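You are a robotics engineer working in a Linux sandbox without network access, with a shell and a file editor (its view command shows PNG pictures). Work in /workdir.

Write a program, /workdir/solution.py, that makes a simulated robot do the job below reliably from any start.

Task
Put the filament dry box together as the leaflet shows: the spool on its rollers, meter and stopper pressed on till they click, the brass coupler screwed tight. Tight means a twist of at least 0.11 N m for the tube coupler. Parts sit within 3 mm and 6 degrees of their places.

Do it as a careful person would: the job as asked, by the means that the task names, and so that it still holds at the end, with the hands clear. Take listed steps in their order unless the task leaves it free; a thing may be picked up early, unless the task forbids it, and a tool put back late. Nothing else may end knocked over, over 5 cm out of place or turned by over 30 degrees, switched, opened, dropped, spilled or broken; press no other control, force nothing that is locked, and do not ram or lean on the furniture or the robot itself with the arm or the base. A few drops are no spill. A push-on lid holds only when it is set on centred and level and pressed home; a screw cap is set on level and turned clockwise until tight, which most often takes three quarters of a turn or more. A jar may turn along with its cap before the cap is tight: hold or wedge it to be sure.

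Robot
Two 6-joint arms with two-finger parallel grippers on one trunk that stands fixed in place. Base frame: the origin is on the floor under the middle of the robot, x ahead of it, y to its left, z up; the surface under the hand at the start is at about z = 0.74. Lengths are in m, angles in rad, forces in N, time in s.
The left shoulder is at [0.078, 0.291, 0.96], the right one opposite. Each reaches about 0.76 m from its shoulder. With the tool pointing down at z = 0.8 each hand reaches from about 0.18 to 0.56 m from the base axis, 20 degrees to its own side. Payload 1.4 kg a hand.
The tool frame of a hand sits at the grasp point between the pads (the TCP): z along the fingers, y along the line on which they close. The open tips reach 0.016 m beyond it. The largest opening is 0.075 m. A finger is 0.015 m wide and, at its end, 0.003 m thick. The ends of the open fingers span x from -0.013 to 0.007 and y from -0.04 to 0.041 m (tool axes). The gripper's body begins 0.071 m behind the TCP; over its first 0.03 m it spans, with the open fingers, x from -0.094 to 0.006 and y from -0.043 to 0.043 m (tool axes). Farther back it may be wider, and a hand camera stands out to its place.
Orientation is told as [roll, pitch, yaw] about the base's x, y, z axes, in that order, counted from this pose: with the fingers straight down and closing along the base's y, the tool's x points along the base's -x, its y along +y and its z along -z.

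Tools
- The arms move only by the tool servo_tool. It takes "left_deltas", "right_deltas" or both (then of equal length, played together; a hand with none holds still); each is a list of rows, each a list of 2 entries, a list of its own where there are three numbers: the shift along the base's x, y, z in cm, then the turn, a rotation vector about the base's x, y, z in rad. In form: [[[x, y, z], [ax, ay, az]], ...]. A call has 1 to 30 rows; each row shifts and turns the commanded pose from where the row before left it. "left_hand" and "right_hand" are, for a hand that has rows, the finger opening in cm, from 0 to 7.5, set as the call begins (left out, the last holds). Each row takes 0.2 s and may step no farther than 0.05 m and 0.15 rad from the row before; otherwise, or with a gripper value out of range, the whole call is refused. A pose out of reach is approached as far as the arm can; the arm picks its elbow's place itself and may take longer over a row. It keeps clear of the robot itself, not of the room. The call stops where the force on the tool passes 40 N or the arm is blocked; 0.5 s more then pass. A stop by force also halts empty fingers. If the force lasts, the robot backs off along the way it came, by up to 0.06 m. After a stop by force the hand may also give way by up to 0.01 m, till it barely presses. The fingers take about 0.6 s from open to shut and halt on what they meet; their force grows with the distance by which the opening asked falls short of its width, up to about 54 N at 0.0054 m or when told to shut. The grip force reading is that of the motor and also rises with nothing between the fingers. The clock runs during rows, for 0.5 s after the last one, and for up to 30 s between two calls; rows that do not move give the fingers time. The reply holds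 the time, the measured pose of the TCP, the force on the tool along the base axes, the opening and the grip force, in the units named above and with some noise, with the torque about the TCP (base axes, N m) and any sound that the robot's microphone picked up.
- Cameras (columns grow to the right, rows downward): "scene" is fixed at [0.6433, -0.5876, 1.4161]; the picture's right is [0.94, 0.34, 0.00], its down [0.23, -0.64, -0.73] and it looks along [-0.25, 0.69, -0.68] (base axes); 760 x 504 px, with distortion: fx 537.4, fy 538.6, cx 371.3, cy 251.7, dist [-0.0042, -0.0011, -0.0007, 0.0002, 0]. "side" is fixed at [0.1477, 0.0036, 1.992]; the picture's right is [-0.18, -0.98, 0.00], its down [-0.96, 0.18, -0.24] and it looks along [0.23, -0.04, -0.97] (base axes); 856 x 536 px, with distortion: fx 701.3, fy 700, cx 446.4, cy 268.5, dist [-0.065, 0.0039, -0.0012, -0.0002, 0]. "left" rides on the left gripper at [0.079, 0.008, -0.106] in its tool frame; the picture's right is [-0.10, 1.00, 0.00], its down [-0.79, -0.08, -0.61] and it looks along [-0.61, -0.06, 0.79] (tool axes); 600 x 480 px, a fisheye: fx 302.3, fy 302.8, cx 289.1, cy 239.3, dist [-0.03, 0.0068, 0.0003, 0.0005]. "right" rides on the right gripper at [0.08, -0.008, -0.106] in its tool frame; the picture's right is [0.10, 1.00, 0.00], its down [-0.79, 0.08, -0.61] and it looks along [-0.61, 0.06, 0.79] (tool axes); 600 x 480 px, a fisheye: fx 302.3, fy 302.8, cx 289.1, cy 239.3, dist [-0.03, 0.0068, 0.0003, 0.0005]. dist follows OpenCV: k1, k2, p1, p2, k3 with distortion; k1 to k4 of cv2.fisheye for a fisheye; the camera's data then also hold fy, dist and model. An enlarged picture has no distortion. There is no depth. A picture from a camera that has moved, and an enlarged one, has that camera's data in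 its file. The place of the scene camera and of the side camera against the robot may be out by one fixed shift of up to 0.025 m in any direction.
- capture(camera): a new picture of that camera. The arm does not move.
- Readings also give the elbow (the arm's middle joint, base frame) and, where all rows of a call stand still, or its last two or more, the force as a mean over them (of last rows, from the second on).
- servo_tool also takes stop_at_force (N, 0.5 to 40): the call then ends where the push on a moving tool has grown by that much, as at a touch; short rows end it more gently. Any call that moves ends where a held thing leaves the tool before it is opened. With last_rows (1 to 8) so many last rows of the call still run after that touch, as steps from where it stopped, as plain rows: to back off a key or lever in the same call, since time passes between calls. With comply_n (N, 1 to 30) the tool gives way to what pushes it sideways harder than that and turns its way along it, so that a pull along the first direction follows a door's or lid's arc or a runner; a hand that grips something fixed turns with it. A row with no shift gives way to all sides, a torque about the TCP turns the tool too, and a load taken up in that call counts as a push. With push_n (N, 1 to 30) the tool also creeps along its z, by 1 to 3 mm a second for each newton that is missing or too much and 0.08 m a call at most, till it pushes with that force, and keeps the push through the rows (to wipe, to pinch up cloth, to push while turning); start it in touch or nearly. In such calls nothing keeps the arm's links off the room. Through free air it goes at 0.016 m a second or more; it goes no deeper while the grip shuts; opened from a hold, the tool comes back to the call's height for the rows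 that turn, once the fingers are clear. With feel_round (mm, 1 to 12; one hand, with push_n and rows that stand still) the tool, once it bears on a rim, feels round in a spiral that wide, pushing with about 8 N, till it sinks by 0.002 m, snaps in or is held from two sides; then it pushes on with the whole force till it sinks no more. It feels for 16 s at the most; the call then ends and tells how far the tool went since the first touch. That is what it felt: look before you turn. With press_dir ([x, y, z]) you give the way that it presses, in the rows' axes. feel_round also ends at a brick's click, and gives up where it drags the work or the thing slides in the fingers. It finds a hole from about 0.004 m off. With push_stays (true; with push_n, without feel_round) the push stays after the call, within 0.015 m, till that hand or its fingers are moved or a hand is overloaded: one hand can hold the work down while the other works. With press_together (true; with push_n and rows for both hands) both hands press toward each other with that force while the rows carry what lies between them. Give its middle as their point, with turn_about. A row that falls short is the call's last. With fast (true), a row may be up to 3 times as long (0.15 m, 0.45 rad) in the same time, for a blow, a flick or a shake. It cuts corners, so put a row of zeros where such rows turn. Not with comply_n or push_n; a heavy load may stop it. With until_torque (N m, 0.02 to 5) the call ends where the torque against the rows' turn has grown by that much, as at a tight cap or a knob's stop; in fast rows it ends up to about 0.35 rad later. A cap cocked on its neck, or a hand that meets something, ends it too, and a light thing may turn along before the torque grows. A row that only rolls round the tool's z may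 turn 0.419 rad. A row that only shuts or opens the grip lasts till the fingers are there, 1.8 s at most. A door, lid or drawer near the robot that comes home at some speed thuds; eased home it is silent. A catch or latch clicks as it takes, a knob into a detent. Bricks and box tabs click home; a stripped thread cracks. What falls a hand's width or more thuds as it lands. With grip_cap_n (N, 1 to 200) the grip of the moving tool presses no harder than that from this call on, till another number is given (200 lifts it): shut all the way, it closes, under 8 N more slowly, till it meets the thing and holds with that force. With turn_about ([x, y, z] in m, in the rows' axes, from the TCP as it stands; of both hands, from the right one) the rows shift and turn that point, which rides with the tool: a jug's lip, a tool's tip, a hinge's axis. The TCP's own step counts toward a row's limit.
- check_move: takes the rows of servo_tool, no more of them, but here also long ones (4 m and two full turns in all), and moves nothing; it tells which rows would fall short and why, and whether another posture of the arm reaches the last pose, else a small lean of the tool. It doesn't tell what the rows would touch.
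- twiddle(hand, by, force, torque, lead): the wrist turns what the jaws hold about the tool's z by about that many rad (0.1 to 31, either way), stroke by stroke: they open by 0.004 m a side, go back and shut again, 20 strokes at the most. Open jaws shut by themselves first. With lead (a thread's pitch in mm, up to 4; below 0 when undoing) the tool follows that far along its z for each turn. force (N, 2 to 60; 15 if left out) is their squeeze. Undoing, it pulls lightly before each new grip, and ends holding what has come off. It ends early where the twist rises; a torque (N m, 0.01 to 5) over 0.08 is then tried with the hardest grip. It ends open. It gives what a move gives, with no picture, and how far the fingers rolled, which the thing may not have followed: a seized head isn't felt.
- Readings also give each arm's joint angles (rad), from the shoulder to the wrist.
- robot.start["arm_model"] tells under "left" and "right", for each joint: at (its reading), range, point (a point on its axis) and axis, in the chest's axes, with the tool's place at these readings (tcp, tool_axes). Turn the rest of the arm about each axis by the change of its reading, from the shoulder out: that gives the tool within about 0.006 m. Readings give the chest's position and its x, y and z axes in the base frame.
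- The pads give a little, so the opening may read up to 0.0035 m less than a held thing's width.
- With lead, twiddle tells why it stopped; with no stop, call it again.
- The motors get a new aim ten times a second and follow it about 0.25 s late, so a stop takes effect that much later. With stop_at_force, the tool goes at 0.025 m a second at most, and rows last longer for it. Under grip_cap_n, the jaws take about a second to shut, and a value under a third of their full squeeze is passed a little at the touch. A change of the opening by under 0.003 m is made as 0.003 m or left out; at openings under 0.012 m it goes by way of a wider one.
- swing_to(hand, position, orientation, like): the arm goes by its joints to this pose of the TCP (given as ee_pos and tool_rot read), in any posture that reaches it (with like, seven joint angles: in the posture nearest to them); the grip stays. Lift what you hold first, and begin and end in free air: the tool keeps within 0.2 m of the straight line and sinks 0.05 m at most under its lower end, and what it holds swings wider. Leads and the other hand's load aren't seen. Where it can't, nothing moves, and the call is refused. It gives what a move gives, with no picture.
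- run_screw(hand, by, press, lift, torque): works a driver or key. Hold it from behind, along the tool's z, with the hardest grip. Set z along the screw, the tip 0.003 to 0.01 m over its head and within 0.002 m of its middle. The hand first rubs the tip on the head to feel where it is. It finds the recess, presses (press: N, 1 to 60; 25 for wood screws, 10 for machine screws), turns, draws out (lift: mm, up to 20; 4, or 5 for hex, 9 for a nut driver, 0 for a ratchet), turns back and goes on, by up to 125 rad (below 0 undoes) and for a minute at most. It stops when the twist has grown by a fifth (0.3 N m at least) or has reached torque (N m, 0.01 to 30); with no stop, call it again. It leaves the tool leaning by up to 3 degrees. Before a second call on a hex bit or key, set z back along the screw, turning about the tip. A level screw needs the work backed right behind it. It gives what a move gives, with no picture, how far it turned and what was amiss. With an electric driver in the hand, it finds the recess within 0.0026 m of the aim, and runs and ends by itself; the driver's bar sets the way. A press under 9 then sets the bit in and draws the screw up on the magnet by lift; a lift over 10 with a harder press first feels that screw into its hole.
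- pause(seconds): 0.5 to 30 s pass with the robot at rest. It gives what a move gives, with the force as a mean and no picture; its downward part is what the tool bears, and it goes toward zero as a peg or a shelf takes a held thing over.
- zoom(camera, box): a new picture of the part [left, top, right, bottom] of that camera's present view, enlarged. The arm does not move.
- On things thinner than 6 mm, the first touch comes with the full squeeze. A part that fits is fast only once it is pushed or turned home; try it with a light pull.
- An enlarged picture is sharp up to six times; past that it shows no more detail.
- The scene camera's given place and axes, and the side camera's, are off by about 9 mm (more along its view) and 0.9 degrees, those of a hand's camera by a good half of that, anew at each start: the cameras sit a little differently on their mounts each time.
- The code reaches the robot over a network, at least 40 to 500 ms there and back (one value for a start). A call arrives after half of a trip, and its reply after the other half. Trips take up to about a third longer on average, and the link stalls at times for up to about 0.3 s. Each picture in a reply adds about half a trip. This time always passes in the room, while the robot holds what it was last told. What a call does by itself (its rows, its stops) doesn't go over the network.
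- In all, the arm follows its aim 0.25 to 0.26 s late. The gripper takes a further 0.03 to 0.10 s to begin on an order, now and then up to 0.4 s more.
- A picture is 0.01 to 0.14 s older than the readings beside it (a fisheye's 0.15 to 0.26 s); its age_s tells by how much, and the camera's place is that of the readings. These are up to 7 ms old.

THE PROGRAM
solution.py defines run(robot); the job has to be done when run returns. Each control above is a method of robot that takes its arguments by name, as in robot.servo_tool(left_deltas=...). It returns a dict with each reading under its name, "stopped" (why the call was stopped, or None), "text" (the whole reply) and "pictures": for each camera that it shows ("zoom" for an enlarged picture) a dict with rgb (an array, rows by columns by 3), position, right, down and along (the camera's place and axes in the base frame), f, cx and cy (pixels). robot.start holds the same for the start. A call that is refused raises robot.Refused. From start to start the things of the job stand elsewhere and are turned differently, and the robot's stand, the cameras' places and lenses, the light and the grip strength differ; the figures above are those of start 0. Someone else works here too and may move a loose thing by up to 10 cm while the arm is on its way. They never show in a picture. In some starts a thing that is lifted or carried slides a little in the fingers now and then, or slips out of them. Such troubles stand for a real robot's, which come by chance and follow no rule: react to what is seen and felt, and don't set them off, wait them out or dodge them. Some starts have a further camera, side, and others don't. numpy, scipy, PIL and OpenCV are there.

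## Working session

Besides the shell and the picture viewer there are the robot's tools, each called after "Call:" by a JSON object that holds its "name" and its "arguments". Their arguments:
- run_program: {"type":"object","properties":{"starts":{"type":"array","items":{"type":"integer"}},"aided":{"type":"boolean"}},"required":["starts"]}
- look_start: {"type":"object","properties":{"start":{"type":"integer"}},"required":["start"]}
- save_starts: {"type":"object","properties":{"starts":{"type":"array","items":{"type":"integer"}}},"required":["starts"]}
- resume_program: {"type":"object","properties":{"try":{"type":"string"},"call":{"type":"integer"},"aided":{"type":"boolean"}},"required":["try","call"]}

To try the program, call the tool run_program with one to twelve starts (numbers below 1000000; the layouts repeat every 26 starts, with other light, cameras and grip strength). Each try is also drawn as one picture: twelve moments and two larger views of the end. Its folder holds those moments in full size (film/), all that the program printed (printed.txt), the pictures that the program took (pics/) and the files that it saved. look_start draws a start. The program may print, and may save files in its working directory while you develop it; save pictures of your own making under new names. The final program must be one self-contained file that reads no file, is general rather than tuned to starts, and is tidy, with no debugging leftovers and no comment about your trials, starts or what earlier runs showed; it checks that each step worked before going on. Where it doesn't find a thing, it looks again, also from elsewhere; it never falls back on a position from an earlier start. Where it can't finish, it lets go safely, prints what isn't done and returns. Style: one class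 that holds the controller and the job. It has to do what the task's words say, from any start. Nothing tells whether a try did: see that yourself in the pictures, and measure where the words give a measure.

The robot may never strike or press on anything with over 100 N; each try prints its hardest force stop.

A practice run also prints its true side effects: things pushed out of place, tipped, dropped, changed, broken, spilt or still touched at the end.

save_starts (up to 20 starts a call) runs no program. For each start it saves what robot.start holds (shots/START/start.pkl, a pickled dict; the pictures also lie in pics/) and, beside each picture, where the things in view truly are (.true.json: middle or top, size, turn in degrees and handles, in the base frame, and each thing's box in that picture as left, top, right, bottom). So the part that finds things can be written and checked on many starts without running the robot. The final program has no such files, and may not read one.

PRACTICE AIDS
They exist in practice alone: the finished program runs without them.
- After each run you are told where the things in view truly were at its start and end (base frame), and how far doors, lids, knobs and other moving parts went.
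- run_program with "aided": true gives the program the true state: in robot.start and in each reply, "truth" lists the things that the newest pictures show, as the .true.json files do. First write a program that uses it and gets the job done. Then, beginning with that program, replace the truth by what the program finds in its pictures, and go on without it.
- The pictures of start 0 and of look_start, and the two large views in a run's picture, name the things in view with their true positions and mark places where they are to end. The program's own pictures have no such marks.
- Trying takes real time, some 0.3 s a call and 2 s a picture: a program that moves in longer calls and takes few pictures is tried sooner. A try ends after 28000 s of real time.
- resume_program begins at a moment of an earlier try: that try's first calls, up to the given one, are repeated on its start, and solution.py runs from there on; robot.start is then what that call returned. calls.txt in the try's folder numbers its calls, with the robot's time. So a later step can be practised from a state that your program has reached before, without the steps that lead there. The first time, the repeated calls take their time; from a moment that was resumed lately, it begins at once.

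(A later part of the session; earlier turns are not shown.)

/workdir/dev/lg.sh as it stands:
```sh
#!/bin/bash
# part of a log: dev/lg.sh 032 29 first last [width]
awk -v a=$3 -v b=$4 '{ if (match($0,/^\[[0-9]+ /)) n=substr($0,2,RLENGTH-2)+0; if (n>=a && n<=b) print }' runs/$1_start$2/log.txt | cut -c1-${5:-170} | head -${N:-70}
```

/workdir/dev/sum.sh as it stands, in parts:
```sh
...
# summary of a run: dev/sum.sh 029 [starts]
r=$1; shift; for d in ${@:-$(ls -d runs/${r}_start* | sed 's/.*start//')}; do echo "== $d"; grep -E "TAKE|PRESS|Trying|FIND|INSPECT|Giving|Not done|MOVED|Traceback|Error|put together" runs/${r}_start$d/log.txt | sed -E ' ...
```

Call:
{"name": "run_program", "arguments": {"starts": [1,2,4,6,7,10,12,15,17,19], "aided": true}}

```text
start 1: the program ran to its end; ended at 866 s after 399 calls; force stops 0; side effects: none; picture: runs/042_start1/film.png
truly, at the start (base frame, m): roller base middle [0.443, 0.008, 0.76], turned -89.0 degrees; spool roller middle [0.35, -0.192, 0.758], turned 84.0 degrees; desiccant cartridge middle [0.535, -0.031, 0.775], turned -39.0 degrees; spool roller middle [0.363, -0.267, 0.756], turned -100.0 degrees; desiccant cartridge middle [0.218, -0.053, 0.751], turned 44.0 degrees; sample spool middle [0.451, -0.317, 0.8], turned 51.0 degrees; clear hood middle [0.464, 0.2, 0.829], turned -4.0 degrees; humidity meter middle [0.282, 0.122, 0.754], turned -3.0 degrees; outlet stopper middle [0.53, 0.104, 0.754], turned -149.0 degrees; tube coupler middle [0.292, 0.019, 0.755], turned -153.0 degrees; roller rest middle [0.34, -0.189, 0.752], turned -90.0 degrees; dry box kit board middle [0.413, 0.008, 0.743], turned -89.0 degrees; spool cradle middle [0.497, -0.182, 0.753], turned -89.0 degrees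; folded blue t-shirt middle [0.405, 0.445, 0.771], turned -89.0 degrees; folded blue t-shirt middle [0.415, 0.45, 0.75], turned -91.0 degrees
truly, at the end (base frame, m): roller base middle [0.442, 0.017, 0.76], turned -90.0 degrees; spool roller middle [0.443, 0.054, 0.768], turned 90.0 degrees; desiccant cartridge middle [0.442, -0.061, 0.783], turned -89.0 degrees; spool roller middle [0.442, -0.019, 0.768], turned -90.0 degrees; desiccant cartridge middle [0.442, 0.096, 0.783], turned -90.0 degrees; sample spool middle [0.451, -0.317, 0.8], turned 51.0 degrees; clear hood middle [0.464, 0.2, 0.829], turned -4.0 degrees; humidity meter middle [0.307, 0.105, 0.754], turned 7.0 degrees; outlet stopper middle [0.53, 0.104, 0.754], turned -149.0 degrees; tube coupler middle [0.293, 0.019, 0.755], turned -153.0 degrees; folded blue t-shirt middle [0.405, 0.445, 0.771], turned -89.0 degrees; folded blue t-shirt middle [0.415, 0.45, 0.75], turned -91.0 degrees; blue t-shirt middle [0.438, -0.502, 0.777], its own corners (two of the hem, then the upper outer ends) [[0.414, -0.531, 0.745], [0.425, -0.472, 0.745], [0.408, -0.412, 0.745], [0.484, -0.547, 0.745]], the middle of its top edge [0.452, -0.475, 0.804], 19% lying open; shirt basket middle [0.43, -0.492, 0.77], turned -90.0 degrees; roller rest middle [0.339, -0.189, 0.752], turned -90.0 degrees

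start 2: the program ran to its end; ended at 841 s after 385 calls; force stops 0; side effects: none; picture: runs/042_start2/film.png
truly, at the start (base frame, m): roller base middle [0.49, 0.0, 0.76], turned -90.0 degrees; spool roller middle [0.434, -0.288, 0.754], turned -63.0 degrees; desiccant cartridge middle [0.605, -0.006, 0.775], turned 165.0 degrees; spool roller middle [0.385, -0.176, 0.759], turned -172.0 degrees; desiccant cartridge middle [0.293, -0.129, 0.773], turned -120.0 degrees; sample spool middle [0.54, -0.2, 0.809], turned -90.0 degrees; clear hood middle [0.376, 0.259, 0.828], turned 4.0 degrees; humidity meter middle [0.327, 0.027, 0.754], turned 113.0 degrees; outlet stopper middle [0.54, 0.278, 0.754], turned 123.0 degrees; tube coupler middle [0.32, 0.088, 0.755], turned 81.0 degrees; blue t-shirt middle [0.488, -0.499, 0.777], its own corners (two of the hem, then the upper outer ends) [[0.464, -0.528, 0.745], [0.475, -0.469, 0.745], [0.458, -0.41, 0.745], [0.534, -0.545, 0.745]], the middle of its top edge [0.502, -0.472, 0.804], 19% lying open; shirt basket middle [0.48, -0.49, 0.77], turned -90.0 degrees; folded blue t-shirt middle [0.455, 0.445, 0.771], turned -89.0 degrees; dry box kit board middle [0.46, 0.0, 0.743], turned -90.0 degrees; roller rest middle [0.384, -0.195, 0.752], turned -90.0 degrees; folded blue t-shirt middle [0.465, 0.449, 0.75], turned -91.0 degrees
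truly, at the end (base frame, m): roller base middle [0.487, -0.001, 0.76], turned -90.0 degrees; spool roller middle [0.488, -0.038, 0.768], turned -90.0 degrees; desiccant cartridge middle [0.488, -0.08, 0.783], turned -91.0 degrees; spool roller middle [0.489, 0.035, 0.768], turned 90.0 degrees; desiccant cartridge middle [0.488, 0.077, 0.783], turned -91.0 degrees; sample spool middle [0.54, -0.2, 0.809], turned -90.0 degrees; clear hood middle [0.375, 0.259, 0.828], turned 4.0 degrees; humidity meter middle [0.35, 0.156, 0.754], turned 170.0 degrees; outlet stopper middle [0.54, 0.278, 0.754], turned 123.0 degrees; tube coupler middle [0.32, 0.088, 0.755], turned 81.0 degrees; folded blue t-shirt middle [0.455, 0.445, 0.771], turned -89.0 degrees; blue t-shirt middle [0.488, -0.499, 0.777], its own corners (two of the hem, then the upper outer ends) [[0.464, -0.528, 0.745], [0.475, -0.469, 0.745], [0.458, -0.41, 0.745], [0.534, -0.545, 0.745]], the middle of its top edge [0.502, -0.472, 0.804], 19% lying open; folded blue t-shirt middle [0.465, 0.449, 0.75], turned -91.0 degrees; shirt basket middle [0.48, -0.49, 0.77], turned -90.0 degrees; roller rest middle [0.385, -0.195, 0.752], turned -90.0 degrees

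start 4: the program ran to its end; ended at 666 s after 287 calls; force stops 0; side effects: none; picture: runs/042_start4/film.png
truly, at the start (base frame, m): roller base middle [0.486, 0.018, 0.76], turned -88.0 degrees; spool roller middle [0.472, -0.156, 0.756], turned -2.0 degrees; desiccant cartridge middle [0.583, -0.021, 0.775], turned -13.0 degrees; spool roller middle [0.445, -0.277, 0.753], turned 67.0 degrees; desiccant cartridge middle [0.33, 0.023, 0.775], turned -37.0 degrees; sample spool middle [0.542, -0.181, 0.809], turned -88.0 degrees; clear hood middle [0.475, 0.223, 0.829], turned 2.0 degrees; humidity meter middle [0.322, 0.285, 0.754], turned 134.0 degrees; outlet stopper middle [0.314, 0.135, 0.754], turned -88.0 degrees; tube coupler middle [0.385, 0.116, 0.755], turned 35.0 degrees; roller rest middle [0.386, -0.18, 0.752], turned -88.0 degrees; dry box kit board middle [0.456, 0.017, 0.743], turned -88.0 degrees; spool cradle middle [0.542, -0.181, 0.753], turned -88.0 degrees; folded blue t-shirt middle [0.455, 0.445, 0.771], turned -89.0 degrees; folded blue t-shirt middle [0.465, 0.45, 0.75], turned -91.0 degrees
truly, at the end (base frame, m): roller base middle [0.493, 0.019, 0.76], turned -91.0 degrees; spool roller middle [0.493, -0.017, 0.768], turned -91.0 degrees; desiccant cartridge middle [0.492, -0.058, 0.783], turned -91.0 degrees; spool roller middle [0.494, 0.055, 0.768], turned 89.0 degrees; desiccant cartridge middle [0.495, 0.097, 0.783], turned 91.0 degrees; sample spool middle [0.543, -0.181, 0.809], turned -88.0 degrees; clear hood middle [0.475, 0.222, 0.829], turned 2.0 degrees; humidity meter middle [0.331, 0.191, 0.754], turned 114.0 degrees; outlet stopper middle [0.314, 0.135, 0.754], turned -88.0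 degrees; tube coupler middle [0.385, 0.116, 0.755], turned 35.0 degrees; folded blue t-shirt middle [0.455, 0.445, 0.771], turned -89.0 degrees; folded blue t-shirt middle [0.465, 0.45, 0.75], turned -91.0 degrees; blue t-shirt middle [0.488, -0.499, 0.777], its own corners (two of the hem, then the upper outer ends) [[0.464, -0.528, 0.745], [0.475, -0.469, 0.745], [0.458, -0.41, 0.745], [0.534, -0.545, 0.745]], the middle of its top edge [0.502, -0.472, 0.804], 19% lying open; shirt basket middle [0.48, -0.49, 0.77], turned -90.0 degrees; roller rest middle [0.386, -0.18, 0.752], turned -88.0 degrees

start 6: the program ran to its end; ended at 651 s after 305 calls; force stops 0; side effects: none; picture: runs/042_start6/film.png
truly, at the start (base frame, m): roller base middle [0.456, -0.152, 0.76], turned -90.0 degrees; spool roller middle [0.344, -0.408, 0.758], turned 137.0 degrees; desiccant cartridge middle [0.296, -0.207, 0.775], turned 45.0 degrees; spool roller middle [0.417, -0.322, 0.756], turned -177.0 degrees; desiccant cartridge middle [0.332, -0.092, 0.775], turned -51.0 degrees; sample spool middle [0.4, -0.476, 0.792], turned 140.0 degrees; clear hood middle [0.422, 0.07, 0.829], turned 137.0 degrees; humidity meter middle [0.54, -0.088, 0.754], turned 79.0 degrees; outlet stopper middle [0.29, 0.089, 0.754], turned -50.0 degrees; tube coupler middle [0.278, 0.024, 0.755], turned -177.0 degrees; dry box kit board middle [0.426, -0.152, 0.743], turned -90.0 degrees; roller rest middle [0.349, -0.347, 0.752], turned -90.0 degrees; spool cradle middle [0.505, -0.352, 0.753], turned -90.0 degrees; folded blue t-shirt middle [0.405, 0.295, 0.771], turned -89.0 degrees; folded blue t-shirt middle [0.415, 0.299, 0.75], turned -91.0 degrees; dry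 box leaflet middle [0.714, -0.043, 0.873], turned -97.0 degrees
truly, at the end (base frame, m): roller base middle [0.459, -0.151, 0.76], turned -90.0 degrees; spool roller middle [0.458, -0.115, 0.768], turned 90.0 degrees; desiccant cartridge middle [0.458, -0.228, 0.783], turned -90.0 degrees; spool roller middle [0.458, -0.188, 0.768], turned -90.0 degrees; desiccant cartridge middle [0.459, -0.073, 0.783], turned 91.0 degrees; sample spool middle [0.4, -0.476, 0.792], turned 140.0 degrees; clear hood middle [0.422, 0.07, 0.829], turned 137.0 degrees; humidity meter middle [0.351, -0.165, 0.754], turned -59.0 degrees; outlet stopper middle [0.29, 0.089, 0.754], turned -50.0 degrees; tube coupler middle [0.278, 0.024, 0.755], turned -177.0 degrees; roller rest middle [0.35, -0.346, 0.752], turned -90.0 degrees; blue t-shirt middle [0.437, -0.651, 0.777], its own corners (two of the hem, then the upper outer ends) [[0.414, -0.68, 0.745], [0.424, -0.621, 0.745], [0.407, -0.562, 0.745], [0.483, -0.696, 0.745]], the middle of its top edge [0.451, -0.624, 0.804], 19% lying open; shirt basket middle [0.429, -0.642, 0.77], turned -90.0 degrees; folded blue t-shirt middle [0.405, 0.295, 0.771], turned -89.0 degrees; folded blue t-shirt middle [0.415, 0.299, 0.75], turned -91.0 degrees; spool cradle middle [0.505, -0.352, 0.753], turned -90.0 degrees

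start 7: the program ran to its end; ended at 733 s after 326 calls; force stops 0; side effects: none; picture: runs/042_start7/film.png
truly, at the start (base frame, m): roller base middle [0.485, 0.049, 0.76], turned -88.0 degrees; spool roller middle [0.453, -0.257, 0.754], turned -7.0 degrees; desiccant cartridge middle [0.335, 0.003, 0.775], turned 109.0 degrees; spool roller middle [0.344, -0.143, 0.758], turned -99.0 degrees; desiccant cartridge middle [0.388, -0.059, 0.775], turned -153.0 degrees; sample spool middle [0.544, -0.285, 0.794], turned 176.0 degrees; clear hood middle [0.499, 0.232, 0.829], turned 178.0 degrees; humidity meter middle [0.352, 0.25, 0.754], turned 110.0 degrees; outlet stopper middle [0.564, -0.068, 0.754], turned -88.0 degrees; tube coupler middle [0.574, 0.093, 0.755], turned -131.0 degrees; blue t-shirt middle [0.487, -0.454, 0.776], its own corners (two of the hem, then the upper outer ends) [[0.463, -0.482, 0.745], [0.474, -0.423, 0.745], [0.459, -0.364, 0.745], [0.533, -0.5, 0.745]], the middle of its top edge [0.502, -0.427, 0.803], 19% lying open; shirt basket middle [0.479, -0.444, 0.77], turned -90.0 degrees; dry box kit board middle [0.455, 0.048, 0.743], turned -88.0 degrees; folded blue t-shirt middle [0.455, 0.495, 0.771], turned -89.0 degrees; folded blue t-shirt middle [0.465, 0.499, 0.75], turned -91.0 degrees; roller rest middle [0.387, -0.15, 0.752], turned -88.0 degrees
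truly, at the end (base frame, m): roller base middle [0.487, 0.049, 0.76], turned -89.0 degrees; spool roller middle [0.488, 0.013, 0.768], turned 91.0 degrees; desiccant cartridge middle [0.488, -0.029, 0.783], turned -89.0 degrees; spool roller middle [0.487, 0.085, 0.768], turned -89.0 degrees; desiccant cartridge middle [0.487, 0.126, 0.783], turned 91.0 degrees; sample spool middle [0.544, -0.285, 0.794], turned 176.0 degrees; clear hood middle [0.499, 0.233, 0.829], turned 178.0 degrees; humidity meter middle [0.359, 0.164, 0.754], turned 108.0 degrees; outlet stopper middle [0.318, 0.081, 0.754], turned 30.0 degrees; tube coupler middle [0.325, 0.251, 0.755], turned 154.0 degrees; folded blue t-shirt middle [0.455, 0.495, 0.771], turned -89.0 degrees; folded blue t-shirt middle [0.465, 0.499, 0.75], turned -91.0 degrees; blue t-shirt middle [0.487, -0.454, 0.776], its own corners (two of the hem, then the upper outer ends) [[0.463, -0.482, 0.745], [0.474, -0.423, 0.745], [0.459, -0.364, 0.745], [0.533, -0.5, 0.745]], the middle of its top edge [0.502, -0.427, 0.803], 19% lying open; shirt basket middle [0.479, -0.444, 0.77], turned -90.0 degrees; roller rest middle [0.387, -0.15, 0.752], turned -88.0 degrees

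start 10: the program ran to its end; ended at 701 s after 302 calls; force stops 0; side effects: none; picture: runs/042_start10/film.png
truly, at the start (base frame, m): roller base middle [0.487, -0.064, 0.76], turned 120.0 degrees; spool roller middle [0.428, -0.358, 0.754], turned -10.0 degrees; desiccant cartridge middle [0.242, 0.054, 0.772], turned -127.0 degrees; spool roller middle [0.415, -0.236, 0.756], turned -151.0 degrees; desiccant cartridge middle [0.292, -0.149, 0.775], turned -25.0 degrees; sample spool middle [0.49, -0.25, 0.809], turned -90.0 degrees; clear hood middle [0.435, 0.155, 0.829], turned 0.0 degrees; humidity meter middle [0.27, -0.334, 0.754], turned -155.0 degrees; outlet stopper middle [0.245, 0.175, 0.748], turned 94.0 degrees; tube coupler middle [0.458, 0.079, 0.755], turned -166.0 degrees; blue t-shirt middle [0.438, -0.549, 0.777], its own corners (two of the hem, then the upper outer ends) [[0.414, -0.578, 0.745], [0.425, -0.519, 0.745], [0.408, -0.46, 0.745], [0.484, -0.595, 0.745]], the middle of its top edge [0.452, -0.522, 0.804], 19% lying open; shirt basket middle [0.43, -0.54, 0.77], turned -90.0 degrees; dry box kit board middle [0.41, -0.05, 0.743], turned -90.0 degrees; folded blue t-shirt middle [0.405, 0.395, 0.771], turned -89.0 degrees; roller rest middle [0.334, -0.245, 0.752], turned -90.0 degrees; folded blue t-shirt middle [0.415, 0.4, 0.75], turned -91.0 degrees
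truly, at the end (base frame, m): roller base middle [0.489, -0.065, 0.76], turned 120.0 degrees; spool roller middle [0.507, -0.096, 0.768], turned 120.0 degrees; desiccant cartridge middle [0.529, -0.133, 0.783], turned 120.0 degrees; spool roller middle [0.472, -0.034, 0.768], turned 120.0 degrees; desiccant cartridge middle [0.45, 0.003, 0.783], turned 120.0 degrees; sample spool middle [0.49, -0.25, 0.809], turned -90.0 degrees; clear hood middle [0.387, 0.182, 0.829], turned 0.0 degrees; humidity meter middle [0.323, -0.036, 0.754], turned 89.0 degrees; outlet stopper middle [0.245, 0.175, 0.748], turned 94.0 degrees; tube coupler middle [0.458, 0.079, 0.755], turned -166.0 degrees; blue t-shirt middle [0.438, -0.549, 0.777], its own corners (two of the hem, then the upper outer ends) [[0.414, -0.578, 0.745], [0.425, -0.519, 0.745], [0.408, -0.46, 0.745], [0.484, -0.595, 0.745]], the middle of its top edge [0.452, -0.522, 0.804], 19% lying open; shirt basket middle [0.43, -0.54, 0.77], turned -90.0 degrees; folded blue t-shirt middle [0.405, 0.395, 0.771], turned -89.0 degrees; folded blue t-shirt middle [0.415, 0.4, 0.75], turned -91.0 degrees; roller rest middle [0.334, -0.245, 0.752], turned -90.0 degrees; spool cradle middle [0.49, -0.25, 0.753], turned -90.0 degrees

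start 12: the program ran to its end; ended at 712 s after 298 calls; force stops 0; side effects: none; picture: runs/042_start12/film.png
truly, at the start (base frame, m): roller base middle [0.384, -0.154, 0.76], turned -63.0 degrees; spool roller middle [0.33, -0.308, 0.759], turned -91.0 degrees; desiccant cartridge middle [0.55, -0.089, 0.775], turned 145.0 degrees; spool roller middle [0.385, -0.434, 0.753], turned -19.0 degrees; desiccant cartridge middle [0.27, -0.424, 0.775], turned -129.0 degrees; sample spool middle [0.485, -0.345, 0.809], turned -91.0 degrees; clear hood middle [0.438, 0.061, 0.829], turned -1.0 degrees; humidity meter middle [0.252, -0.218, 0.753], turned 82.0 degrees; outlet stopper middle [0.547, -0.201, 0.754], turned -154.0 degrees; tube coupler middle [0.295, -0.011, 0.755], turned 180.0 degrees; roller rest middle [0.33, -0.337, 0.752], turned -91.0 degrees; dry box kit board middle [0.409, -0.144, 0.743], turned -91.0 degrees; spool cradle middle [0.485, -0.345, 0.753], turned -91.0 degrees; folded blue t-shirt middle [0.405, 0.295, 0.771], turned -89.0 degrees; folded blue t-shirt middle [0.415, 0.299, 0.75], turned -91.0 degrees; blue t-shirt middle [0.438, -0.649, 0.777], its own corners (two of the hem, then the upper outer ends) [[0.414, -0.678, 0.745], [0.425, -0.619, 0.745], [0.408, -0.56, 0.745], [0.484, -0.695, 0.745]], the middle of its top edge [0.452, -0.622, 0.804], 19% lying open
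truly, at the end (base frame, m): roller base middle [0.384, -0.154, 0.76], turned -62.0 degrees; spool roller middle [0.367, -0.123, 0.768], turned -63.0 degrees; desiccant cartridge middle [0.348, -0.085, 0.783], turned 117.0 degrees; spool roller middle [0.401, -0.186, 0.768], turned 118.0 degrees; desiccant cartridge middle [0.42, -0.223, 0.783], turned -63.0 degrees; sample spool middle [0.486, -0.345, 0.809], turned -91.0 degrees; clear hood middle [0.438, 0.061, 0.829], turned -1.0 degrees; humidity meter middle [0.476, -0.058, 0.754], turned -157.0 degrees; outlet stopper middle [0.547, -0.201, 0.754], turned -154.0 degrees; tube coupler middle [0.296, -0.011, 0.755], turned 180.0 degrees; roller rest middle [0.329, -0.338, 0.752], turned -91.0 degrees; blue t-shirt middle [0.438, -0.649, 0.777], its own corners (two of the hem, then the upper outer ends) [[0.414, -0.678, 0.745], [0.425, -0.619, 0.745], [0.408, -0.56, 0.745], [0.484, -0.695, 0.745]], the middle of its top edge [0.452, -0.622, 0.804], 19% lying open; shirt basket middle [0.43, -0.64, 0.77], turned -90.0 degrees; folded blue t-shirt middle [0.405, 0.295, 0.771], turned -89.0 degrees; folded blue t-shirt middle [0.415, 0.299, 0.75], turned -91.0 degrees; spool cradle middle [0.486, -0.345, 0.753], turned -91.0 degrees

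start 15: the program ran to its end; ended at 921 s after 450 calls; force stops 0; side effects: none; picture: runs/042_start15/film.png
truly, at the start (base frame, m): roller base middle [0.44, 0.0, 0.76], turned -90.0 degrees; spool roller middle [0.441, -0.323, 0.75], turned -63.0 degrees; desiccant cartridge middle [0.534, 0.032, 0.775], turned -9.0 degrees; spool roller middle [0.351, -0.333, 0.75], turned 102.0 degrees; desiccant cartridge middle [0.343, -0.105, 0.775], turned 134.0 degrees; sample spool middle [0.49, -0.2, 0.809], turned -90.0 degrees; clear hood middle [0.478, 0.206, 0.829], turned -6.0 degrees; humidity meter middle [0.246, 0.175, 0.752], turned -99.0 degrees; outlet stopper middle [0.267, 0.098, 0.754], turned 20.0 degrees; tube coupler middle [0.391, 0.294, 0.752], turned -23.0 degrees; roller rest middle [0.334, -0.195, 0.752], turned -90.0 degrees; dry box kit board middle [0.41, 0.0, 0.743], turned -90.0 degrees; spool cradle middle [0.49, -0.2, 0.753], turned -90.0 degrees; folded blue t-shirt middle [0.405, 0.445, 0.771], turned -89.0 degrees; folded blue t-shirt middle [0.415, 0.449, 0.75], turned -91.0 degrees; dry box leaflet middle [0.718, 0.007, 0.873], turned -92.0 degrees
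truly, at the end (base frame, m): roller base middle [0.44, 0.001, 0.76], turned -90.0 degrees; spool roller middle [0.44, -0.036, 0.768], turned -90.0 degrees; desiccant cartridge middle [0.44, 0.079, 0.783], turned 90.0 degrees; spool roller middle [0.441, 0.037, 0.768], turned 90.0 degrees; desiccant cartridge middle [0.44, -0.078, 0.783], turned -90.0 degrees; sample spool middle [0.49, -0.2, 0.809], turned -90.0 degrees; clear hood middle [0.478, 0.206, 0.829], turned -6.0 degrees; humidity meter middle [0.292, 0.192, 0.754], turned 137.0 degrees; outlet stopper middle [0.27, 0.1, 0.754], turned 18.0 degrees; tube coupler middle [0.391, 0.294, 0.752], turned -23.0 degrees; folded blue t-shirt middle [0.405, 0.445, 0.771], turned -89.0 degrees; blue t-shirt middle [0.438, -0.499, 0.777], its own corners (two of the hem, then the upper outer ends) [[0.414, -0.528, 0.745], [0.425, -0.469, 0.745], [0.408, -0.41, 0.745], [0.484, -0.545, 0.745]], the middle of its top edge [0.452, -0.472, 0.804], 19% lying open; folded blue t-shirt middle [0.415, 0.449, 0.75], turned -91.0 degrees; shirt basket middle [0.43, -0.49, 0.77], turned -90.0 degrees; roller rest middle [0.334, -0.195, 0.752], turned -90.0 degrees; spool cradle middle [0.49, -0.2, 0.753], turned -90.0 degrees

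start 17: the program ran to its end; ended at 832 s after 360 calls; force stops 0; side effects: none; picture: runs/042_start17/film.png
truly, at the start (base frame, m): roller base middle [0.446, -0.18, 0.76], turned -88.0 degrees; spool roller middle [0.422, -0.342, 0.756], turned 164.0 degrees; desiccant cartridge middle [0.25, -0.246, 0.772], turned -54.0 degrees; spool roller middle [0.376, -0.48, 0.753], turned 15.0 degrees; desiccant cartridge middle [0.538, -0.094, 0.775], turned -155.0 degrees; sample spool middle [0.504, -0.378, 0.809], turned -88.0 degrees; clear hood middle [0.433, 0.025, 0.829], turned 2.0 degrees; humidity meter middle [0.254, 0.059, 0.753], turned -87.0 degrees; outlet stopper middle [0.273, -0.125, 0.754], turned -75.0 degrees; tube coupler middle [0.505, -0.043, 0.755], turned 76.0 degrees; roller rest middle [0.348, -0.378, 0.752], turned -88.0 degrees; dry box kit board middle [0.416, -0.181, 0.743], turned -88.0 degrees; spool cradle middle [0.504, -0.378, 0.753], turned -88.0 degrees; folded blue t-shirt middle [0.405, 0.295, 0.771], turned -89.0 degrees; folded blue t-shirt middle [0.415, 0.3, 0.75], turned -91.0 degrees
truly, at the end (base frame, m): roller base middle [0.447, -0.179, 0.76], turned -88.0 degrees; spool roller middle [0.446, -0.144, 0.768], turned -87.0 degrees; desiccant cartridge middle [0.444, -0.101, 0.783], turned -87.0 degrees; spool roller middle [0.449, -0.215, 0.768], turned 92.0 degrees; desiccant cartridge middle [0.451, -0.257, 0.783], turned -87.0 degrees; sample spool middle [0.504, -0.378, 0.809], turned -88.0 degrees; clear hood middle [0.433, 0.025, 0.829], turned 2.0 degrees; humidity meter middle [0.288, -0.073, 0.754], turned 24.0 degrees; outlet stopper middle [0.273, -0.125, 0.754],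 turned -75.0 degrees; tube coupler middle [0.505, -0.043, 0.755], turned 76.0 degrees; roller rest middle [0.348, -0.378, 0.752], turned -88.0 degrees; blue t-shirt middle [0.438, -0.649, 0.777], its own corners (two of the hem, then the upper outer ends) [[0.414, -0.678, 0.745], [0.425, -0.619, 0.745], [0.408, -0.56, 0.745], [0.484, -0.695, 0.745]], the middle of its top edge [0.452, -0.622, 0.804], 19% lying open; shirt basket middle [0.43, -0.64, 0.77], turned -90.0 degrees; folded blue t-shirt middle [0.405, 0.295, 0.771], turned -89.0 degrees; folded blue t-shirt middle [0.415, 0.3, 0.75], turned -91.0 degrees; spool cradle middle [0.504, -0.378, 0.753], turned -88.0 degrees

start 19: the program ran to its end; ended at 834 s after 352 calls; force stops 0; side effects: none; picture: runs/042_start19/film.png
truly, at the start (base frame, m): roller base middle [0.385, -0.014, 0.76], turned -76.0 degrees; spool roller middle [0.284, -0.216, 0.759], turned -90.0 degrees; desiccant cartridge middle [0.5, 0.052, 0.775], turned 99.0 degrees; spool roller middle [0.284, -0.276, 0.759], turned -90.0 degrees; desiccant cartridge middle [0.483, -0.123, 0.775], turned -1.0 degrees; sample spool middle [0.366, -0.37, 0.8], turned -90.0 degrees; clear hood middle [0.385, 0.155, 0.829], turned 0.0 degrees; humidity meter middle [0.205, -0.308, 0.753], turned 30.0 degrees; outlet stopper middle [0.366, 0.233, 0.754], turned -3.0 degrees; tube coupler middle [0.314, 0.242, 0.753], turned 152.0 degrees; folded blue t-shirt middle [0.355, 0.395, 0.771], turned -89.0 degrees; folded blue t-shirt middle [0.365, 0.399, 0.75], turned -91.0 degrees; dry box kit board middle [0.36, -0.05, 0.743], turned -90.0 degrees; roller rest middle [0.284, -0.245, 0.752], turned -90.0 degrees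; spool cradle middle [0.44, -0.25, 0.753], turned -90.0 degrees; dry box leaflet middle [0.683, 0.0, 0.873], turned -85.0 degrees
truly, at the end (base frame, m): roller base middle [0.387, -0.015, 0.76], turned -77.0 degrees; spool roller middle [0.396, -0.05, 0.768], turned -77.0 degrees; desiccant cartridge middle [0.369, 0.061, 0.783], turned -76.0 degrees; spool roller middle [0.379, 0.021, 0.768], turned -77.0 degrees; desiccant cartridge middle [0.406, -0.091, 0.783], turned -77.0 degrees; sample spool middle [0.36, -0.259, 0.806], turned -91.0 degrees; clear hood middle [0.385, 0.155, 0.829], turned 0.0 degrees; humidity meter middle [0.243, -0.114, 0.754], turned 89.0 degrees; outlet stopper middle [0.366, 0.233, 0.754], turned -3.0 degrees; tube coupler middle [0.314, 0.242, 0.753], turned 152.0 degrees; blue t-shirt middle [0.388, -0.554, 0.776], its own corners (two of the hem, then the upper outer ends) [[0.364, -0.583, 0.745], [0.374, -0.524, 0.745], [0.358, -0.465, 0.745], [0.434, -0.599, 0.745]], the middle of its top edge [0.402, -0.527, 0.803], 19% lying open; folded blue t-shirt middle [0.355, 0.395, 0.771], turned -89.0 degrees; shirt basket middle [0.38, -0.545, 0.77], turned -90.0 degrees; folded blue t-shirt middle [0.365, 0.399, 0.75], turned -91.0 degrees; roller rest middle [0.284, -0.248, 0.752], turned -90.0 degrees; spool cradle middle [0.44, -0.259, 0.753], turned -88.0 degrees
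```

```bash
cd /workdir; cp bak/final_040.py solution.py; for s in 1 2 4 6 7 10 12 15 17 19; do echo "== $s"; grep -E "TIP|RIGHTED|TAKE|Trying|Giving|MOVED|STRAY|Traceback|ORIENT meter|found" runs/042_start$s/log.txt | sed -E "s/^\[([0-9]+) [0-9]+s\] +/\1 /; s/\[\{'name.*'yaw': ([-0-9.]+), 'tilt': ([0-9]+).*/y\1 t\2/; s/ cost ([0-9.]+) width ([0-9]+) tilt / \1 w\2 t/; s/TAKE //; s/ to (base|hood)//; s/ left/ L/; s/ right/ R/; s/Trying again: the /!! /; s/ from \[\[.*//; s/cartridge /car/; s/roller /rol/; s/found .*z-axis \[[^]]*\]/found/; s/\(\[[^]]*\], ([0-9]+)\)/\1/g; s/ORIENT meter/OR/; s/ to board/>b/; s/was let fall./fall/; s/([0-9]\.[0-9])[0-9]+/\1/g" | grep -v " rol[12] [LR]" | paste -sd'|' | cut -c1-1100; done
```

```text
== 1
38 meter L 0.9 w41 t30>b|62 TIPPED y-2.0 t90|67 meter R 0.9 w41 t40>b|86 TIPPED y-8.0 t180|94 found [180]|94 meter L 4.6 w41 t50>b|122 OR by 155 now 91 [90]|122 meter L 0.9 w41 t41>b|143 RIGHTED 2 7.9 y7.0 t0|208 car1 R 0.5 w22 t29|!! car1 fall|229 found [52, 90]|229 car1 R 1.1 w50 t22|284 car2 R 6.6 w50 t3>b|!! car2 fall|308 found [0, 95]|308 car2 L 4.4 w50 t44>b|331 car2 L 0.2 w50 t10
== 2
39 meter L 0.9 w41 t28>b|61 TIPPED y-175.0 t90|71 found [90]|73 meter L 0.7 w41 t38>b|77 OR by 100 now 90 [90]|!! meter lies otherwise than it seemed.|82 meter L 0.7 w41 t38>b|108 RIGHTED 2 170.2 y170.0 t0|182 car1 L 1.6 w50 t39|!! car1 fall|204 found [90, 9]|204 car1 R 4.7 w50 t42>b|229 car1 R 0.2 w22 t10|283 car2 L 0.3 w22 t18|!! car2 fall|304 found [0, 90]|304 car2 R 6.0 w50 t31>b|329 car2 L 0.5 w50 t10
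== 4
38 meter L 1.1 w41 t30>b|!! meter is not where it was.|73 found [90]|73 TIPPED y180.0 t90|81 found [90]|83 OR by 180 now 91 [90]|83 meter L 0.9 w41 t41>b|106 OR by 55 now 2 [0]|106 RIGHTED 1 115.2 y114.0 t0|177 car1 L 1.2 w50 t39|!! car1 fall|207 found [0, 0]|218 car2 L 0.0 w22 t10|!! car2 fall|240 found [0, 90]|240 car2 L 3.2 w22 t30
== 6
39 NO TIP|39 NO TIP|47 found [0]|47 RIGHTED 0 78.1 y79.0 t0|47 meter R 0.9 w41 t30>b|137 car1 R 0.0 w22 t1|!! car1 fall|157 found [0, 90]|157 car1 L 3.2 w22 t31|200 car2 R 0.0 w22 t0|!! car2 fall|215 MOVED carto [ 248. -232.  754.]|217 MOVED carto [ 240. -233.  754.]|222 found [93, 180]|222 car2 R 4.5 w50 t3>b|240 car2 R 1.4 w50 t50
== 7
39 meter L 1.0 w41 t29>b|41 MOVED meter to [359. 164. 754.]|!! meter is not where it was.|50 found [0]|50 TIPPED y108.0 t0|50 NO TIP|59 found [0]|59 RIGHTED 0 108.8 y108.0 t0|59 stopper R 1.2 w17 t30>b|79 coupler L 1.2 w22 t34>b|172 car1 R 0.3 w22 t19|!! car1 fall|185 MOVED carto [492. -78. 761.]|192 found [99, 0]|192 car1 R 5.3 w50 t13>b|211 car1 R 2.5 w50 t41|248 car2 L 0.6 w22 t21|!! car2 fall|268 found [180, 90]|268 car2 L 4.2 w22 t29
== 10
1 MOVED hood to [386. 182. 829.]|40 OR by 180 now 1 [0]|40 meter R 1.0 w41 t30>b|59 OR by 149 now 80 [90]|59 TIPPED y178.0 t90|67 found [90]|69 OR by 177 now 90 [90]|69 meter R 0.9 w41 t50>b|88 OR by 180 now 5 [0]|88 RIGHTED 1 88.6 y89.0 t0|148 car1 L 0.2 w22 t14|!! car1 fall|172 found [0, 0]|172 car1 R 0.2 w22 t19|219 car2 R 0.2 w22 t20|!! car2 fall|239 found [0, 90]|239 car2 R 5.5 w58 t6>b|258 car2 R 2.4 w50 t50
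== 12
40 meter L 2.4 w41 t39>b|65 TIPPED y-5.0 t90|73 OR by 180 now 82 [90]|73 found [90]|75 OR by 180 now 93 [90]|75 meter L 1.6 w41 t26>b|!! meter is not where it was.|106 OR by 180 now 1 [0]|106 found [0]|106 RIGHTED 1 -157.3 y-157.0 t0|166 car1 R 0.0 w22 t1|!! car1 fall|184 found [0, 90]|184 car1 R 4.0 w50 t42>b|204 car1 R 0.0 w22 t1|240 car2 R 0.4 w22 t20|!! car2 fall|259 found [0, 180]|259 car2 R 0.3 w22 t19
== 15
39 OR by 180 now 7 [11]|39 meter L 1.0 w41 t28>b|57 MOVED meter to [300. -28. 767.]|58 OR by 15 now 78 [90]|58 TIPPED y179.0 t90|63 meter R 0.9 w41 t41>b|83 TIPPED y-123.0 t180|    STRAY coupler 0.1 1.4|91 found [180]|91 meter L 4.2 w41 t51>b|118 meter L 0.7 w41 t39>b|121 OR by 122 now 90 [90]|!! meter lies otherwise than it seemed.|123 meter L 0.7 w41 t40>b|142 OR by 180 now 2 [0]|142 RIGHTED 3 137.6 y137.0 t0|211 car1 L 0.7 w50 t29|!! car1 fall|234 found [90, 0]|234 car1 R 7.7 w50 t31>b|257 car1 L 4.1 w50 t39>b|281 car1 L 0.3 w50 t9|337 car2 R 0.0 w22 t1|!! car2 fall|357 found [0, 90]|357 car2 L 5.2 w50 t39>b|378 car2 L 1.0 w50 t29
== 17
45 OR by 180 now 12 [17]|45 meter L 2.8 w41 t31>b|63 TIPPED y-177.0 t90|67 meter R 1.1 w41 t50>b|88 TIPPED y20.0 t180|96 found [180]|96 meter L 7.1 w41 t50>b|129 meter R 1.1 w41 t21>b|149 RIGHTED 2 -161.9 y24.0 t0|219 car1 R 0.4 w50 t19|!! car1 fall|245 found [9, 91]|253 car1 R 6.9 w50 t30>b|274 car1 R 0.0 w22 t1|306 car2 R 0.3 w50 t16|!! car2 fall|325 found [10, 180]|325 car2 R 0.0 w22 t2
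== 19
37 meter R 1.3 w41 t19>b|56 TIPPED y1.0 t90|67 found [90]|69 meter L 0.9 w41 t21>b|89 RIGHTED 1 -82.7 y89.0 t0|146 car1 R 0.0 w22 t11|!! car1 fall|    STRAY stopper 0.0 0.6|    STRAY coupler 0.0 1.1|165 found [0, 90]|165 spool R 3.5 w44 t1>b|187 car1 R 3.5 w22 t51>b|207 car1 R 0.0 w22 t0|233 car2 R 1.8 w50 t41|!! car2 fall|260 found [90, 0]|260 spool R 1.8 w44 t3>b|286 car2 R 6.4 w58 t50>b|307 car2 L 1.8 w22 t49
```

```bash
cd /workdir; sh dev/lg.sh 042 17 146 149 200; sh dev/lg.sh 042 19 87 89 200; python3 - <<'E'
import cv2,numpy as np
F=['runs/042_start17/o_0149_meter.jpg','runs/042_start19/o_0089_meter.jpg','runs/042_start2/o_0108_meter.jpg']
cv2.imwrite('tmp/m.png',np.hstack([cv2.resize(cv2.imread(f),(450,450)) for f in F]))
E
```

```text
[149 411s]   refit meter sup 0.28 seen 0.84 moved [ -3.9  -4.2  -5.3  58.8 -90.4 153.9]
[149 411s] RIGHTED 2 -161.95986403557697 [{'name': 'humidity meter', 'centre': [0.288, -0.073, 0.754], 'size': [0.041, 0.041, 0.016], 'yaw': 24.0, 'tilt': 0, 'foot_top_z': [0.746, 0.762]}]
[149 411s] TAKE roller 1 right cost 1.04 width 16 tilt 25 to base
[89 235s]   refit meter sup 0.35 seen 0.83 moved [   0.4   -2.2   -8.2 -153.7  -19.7  113.6]
[89 235s] RIGHTED 1 -82.77491474314739 [{'name': 'humidity meter', 'centre': [0.243, -0.114, 0.754], 'size': [0.041, 0.041, 0.016], 'yaw': 89.0, 'tilt': 0, 'foot_top_z': [0.746, 0.762]}]
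[89 235s] TAKE roller 1 right cost 0.00 width 16 tilt 1 to base
```

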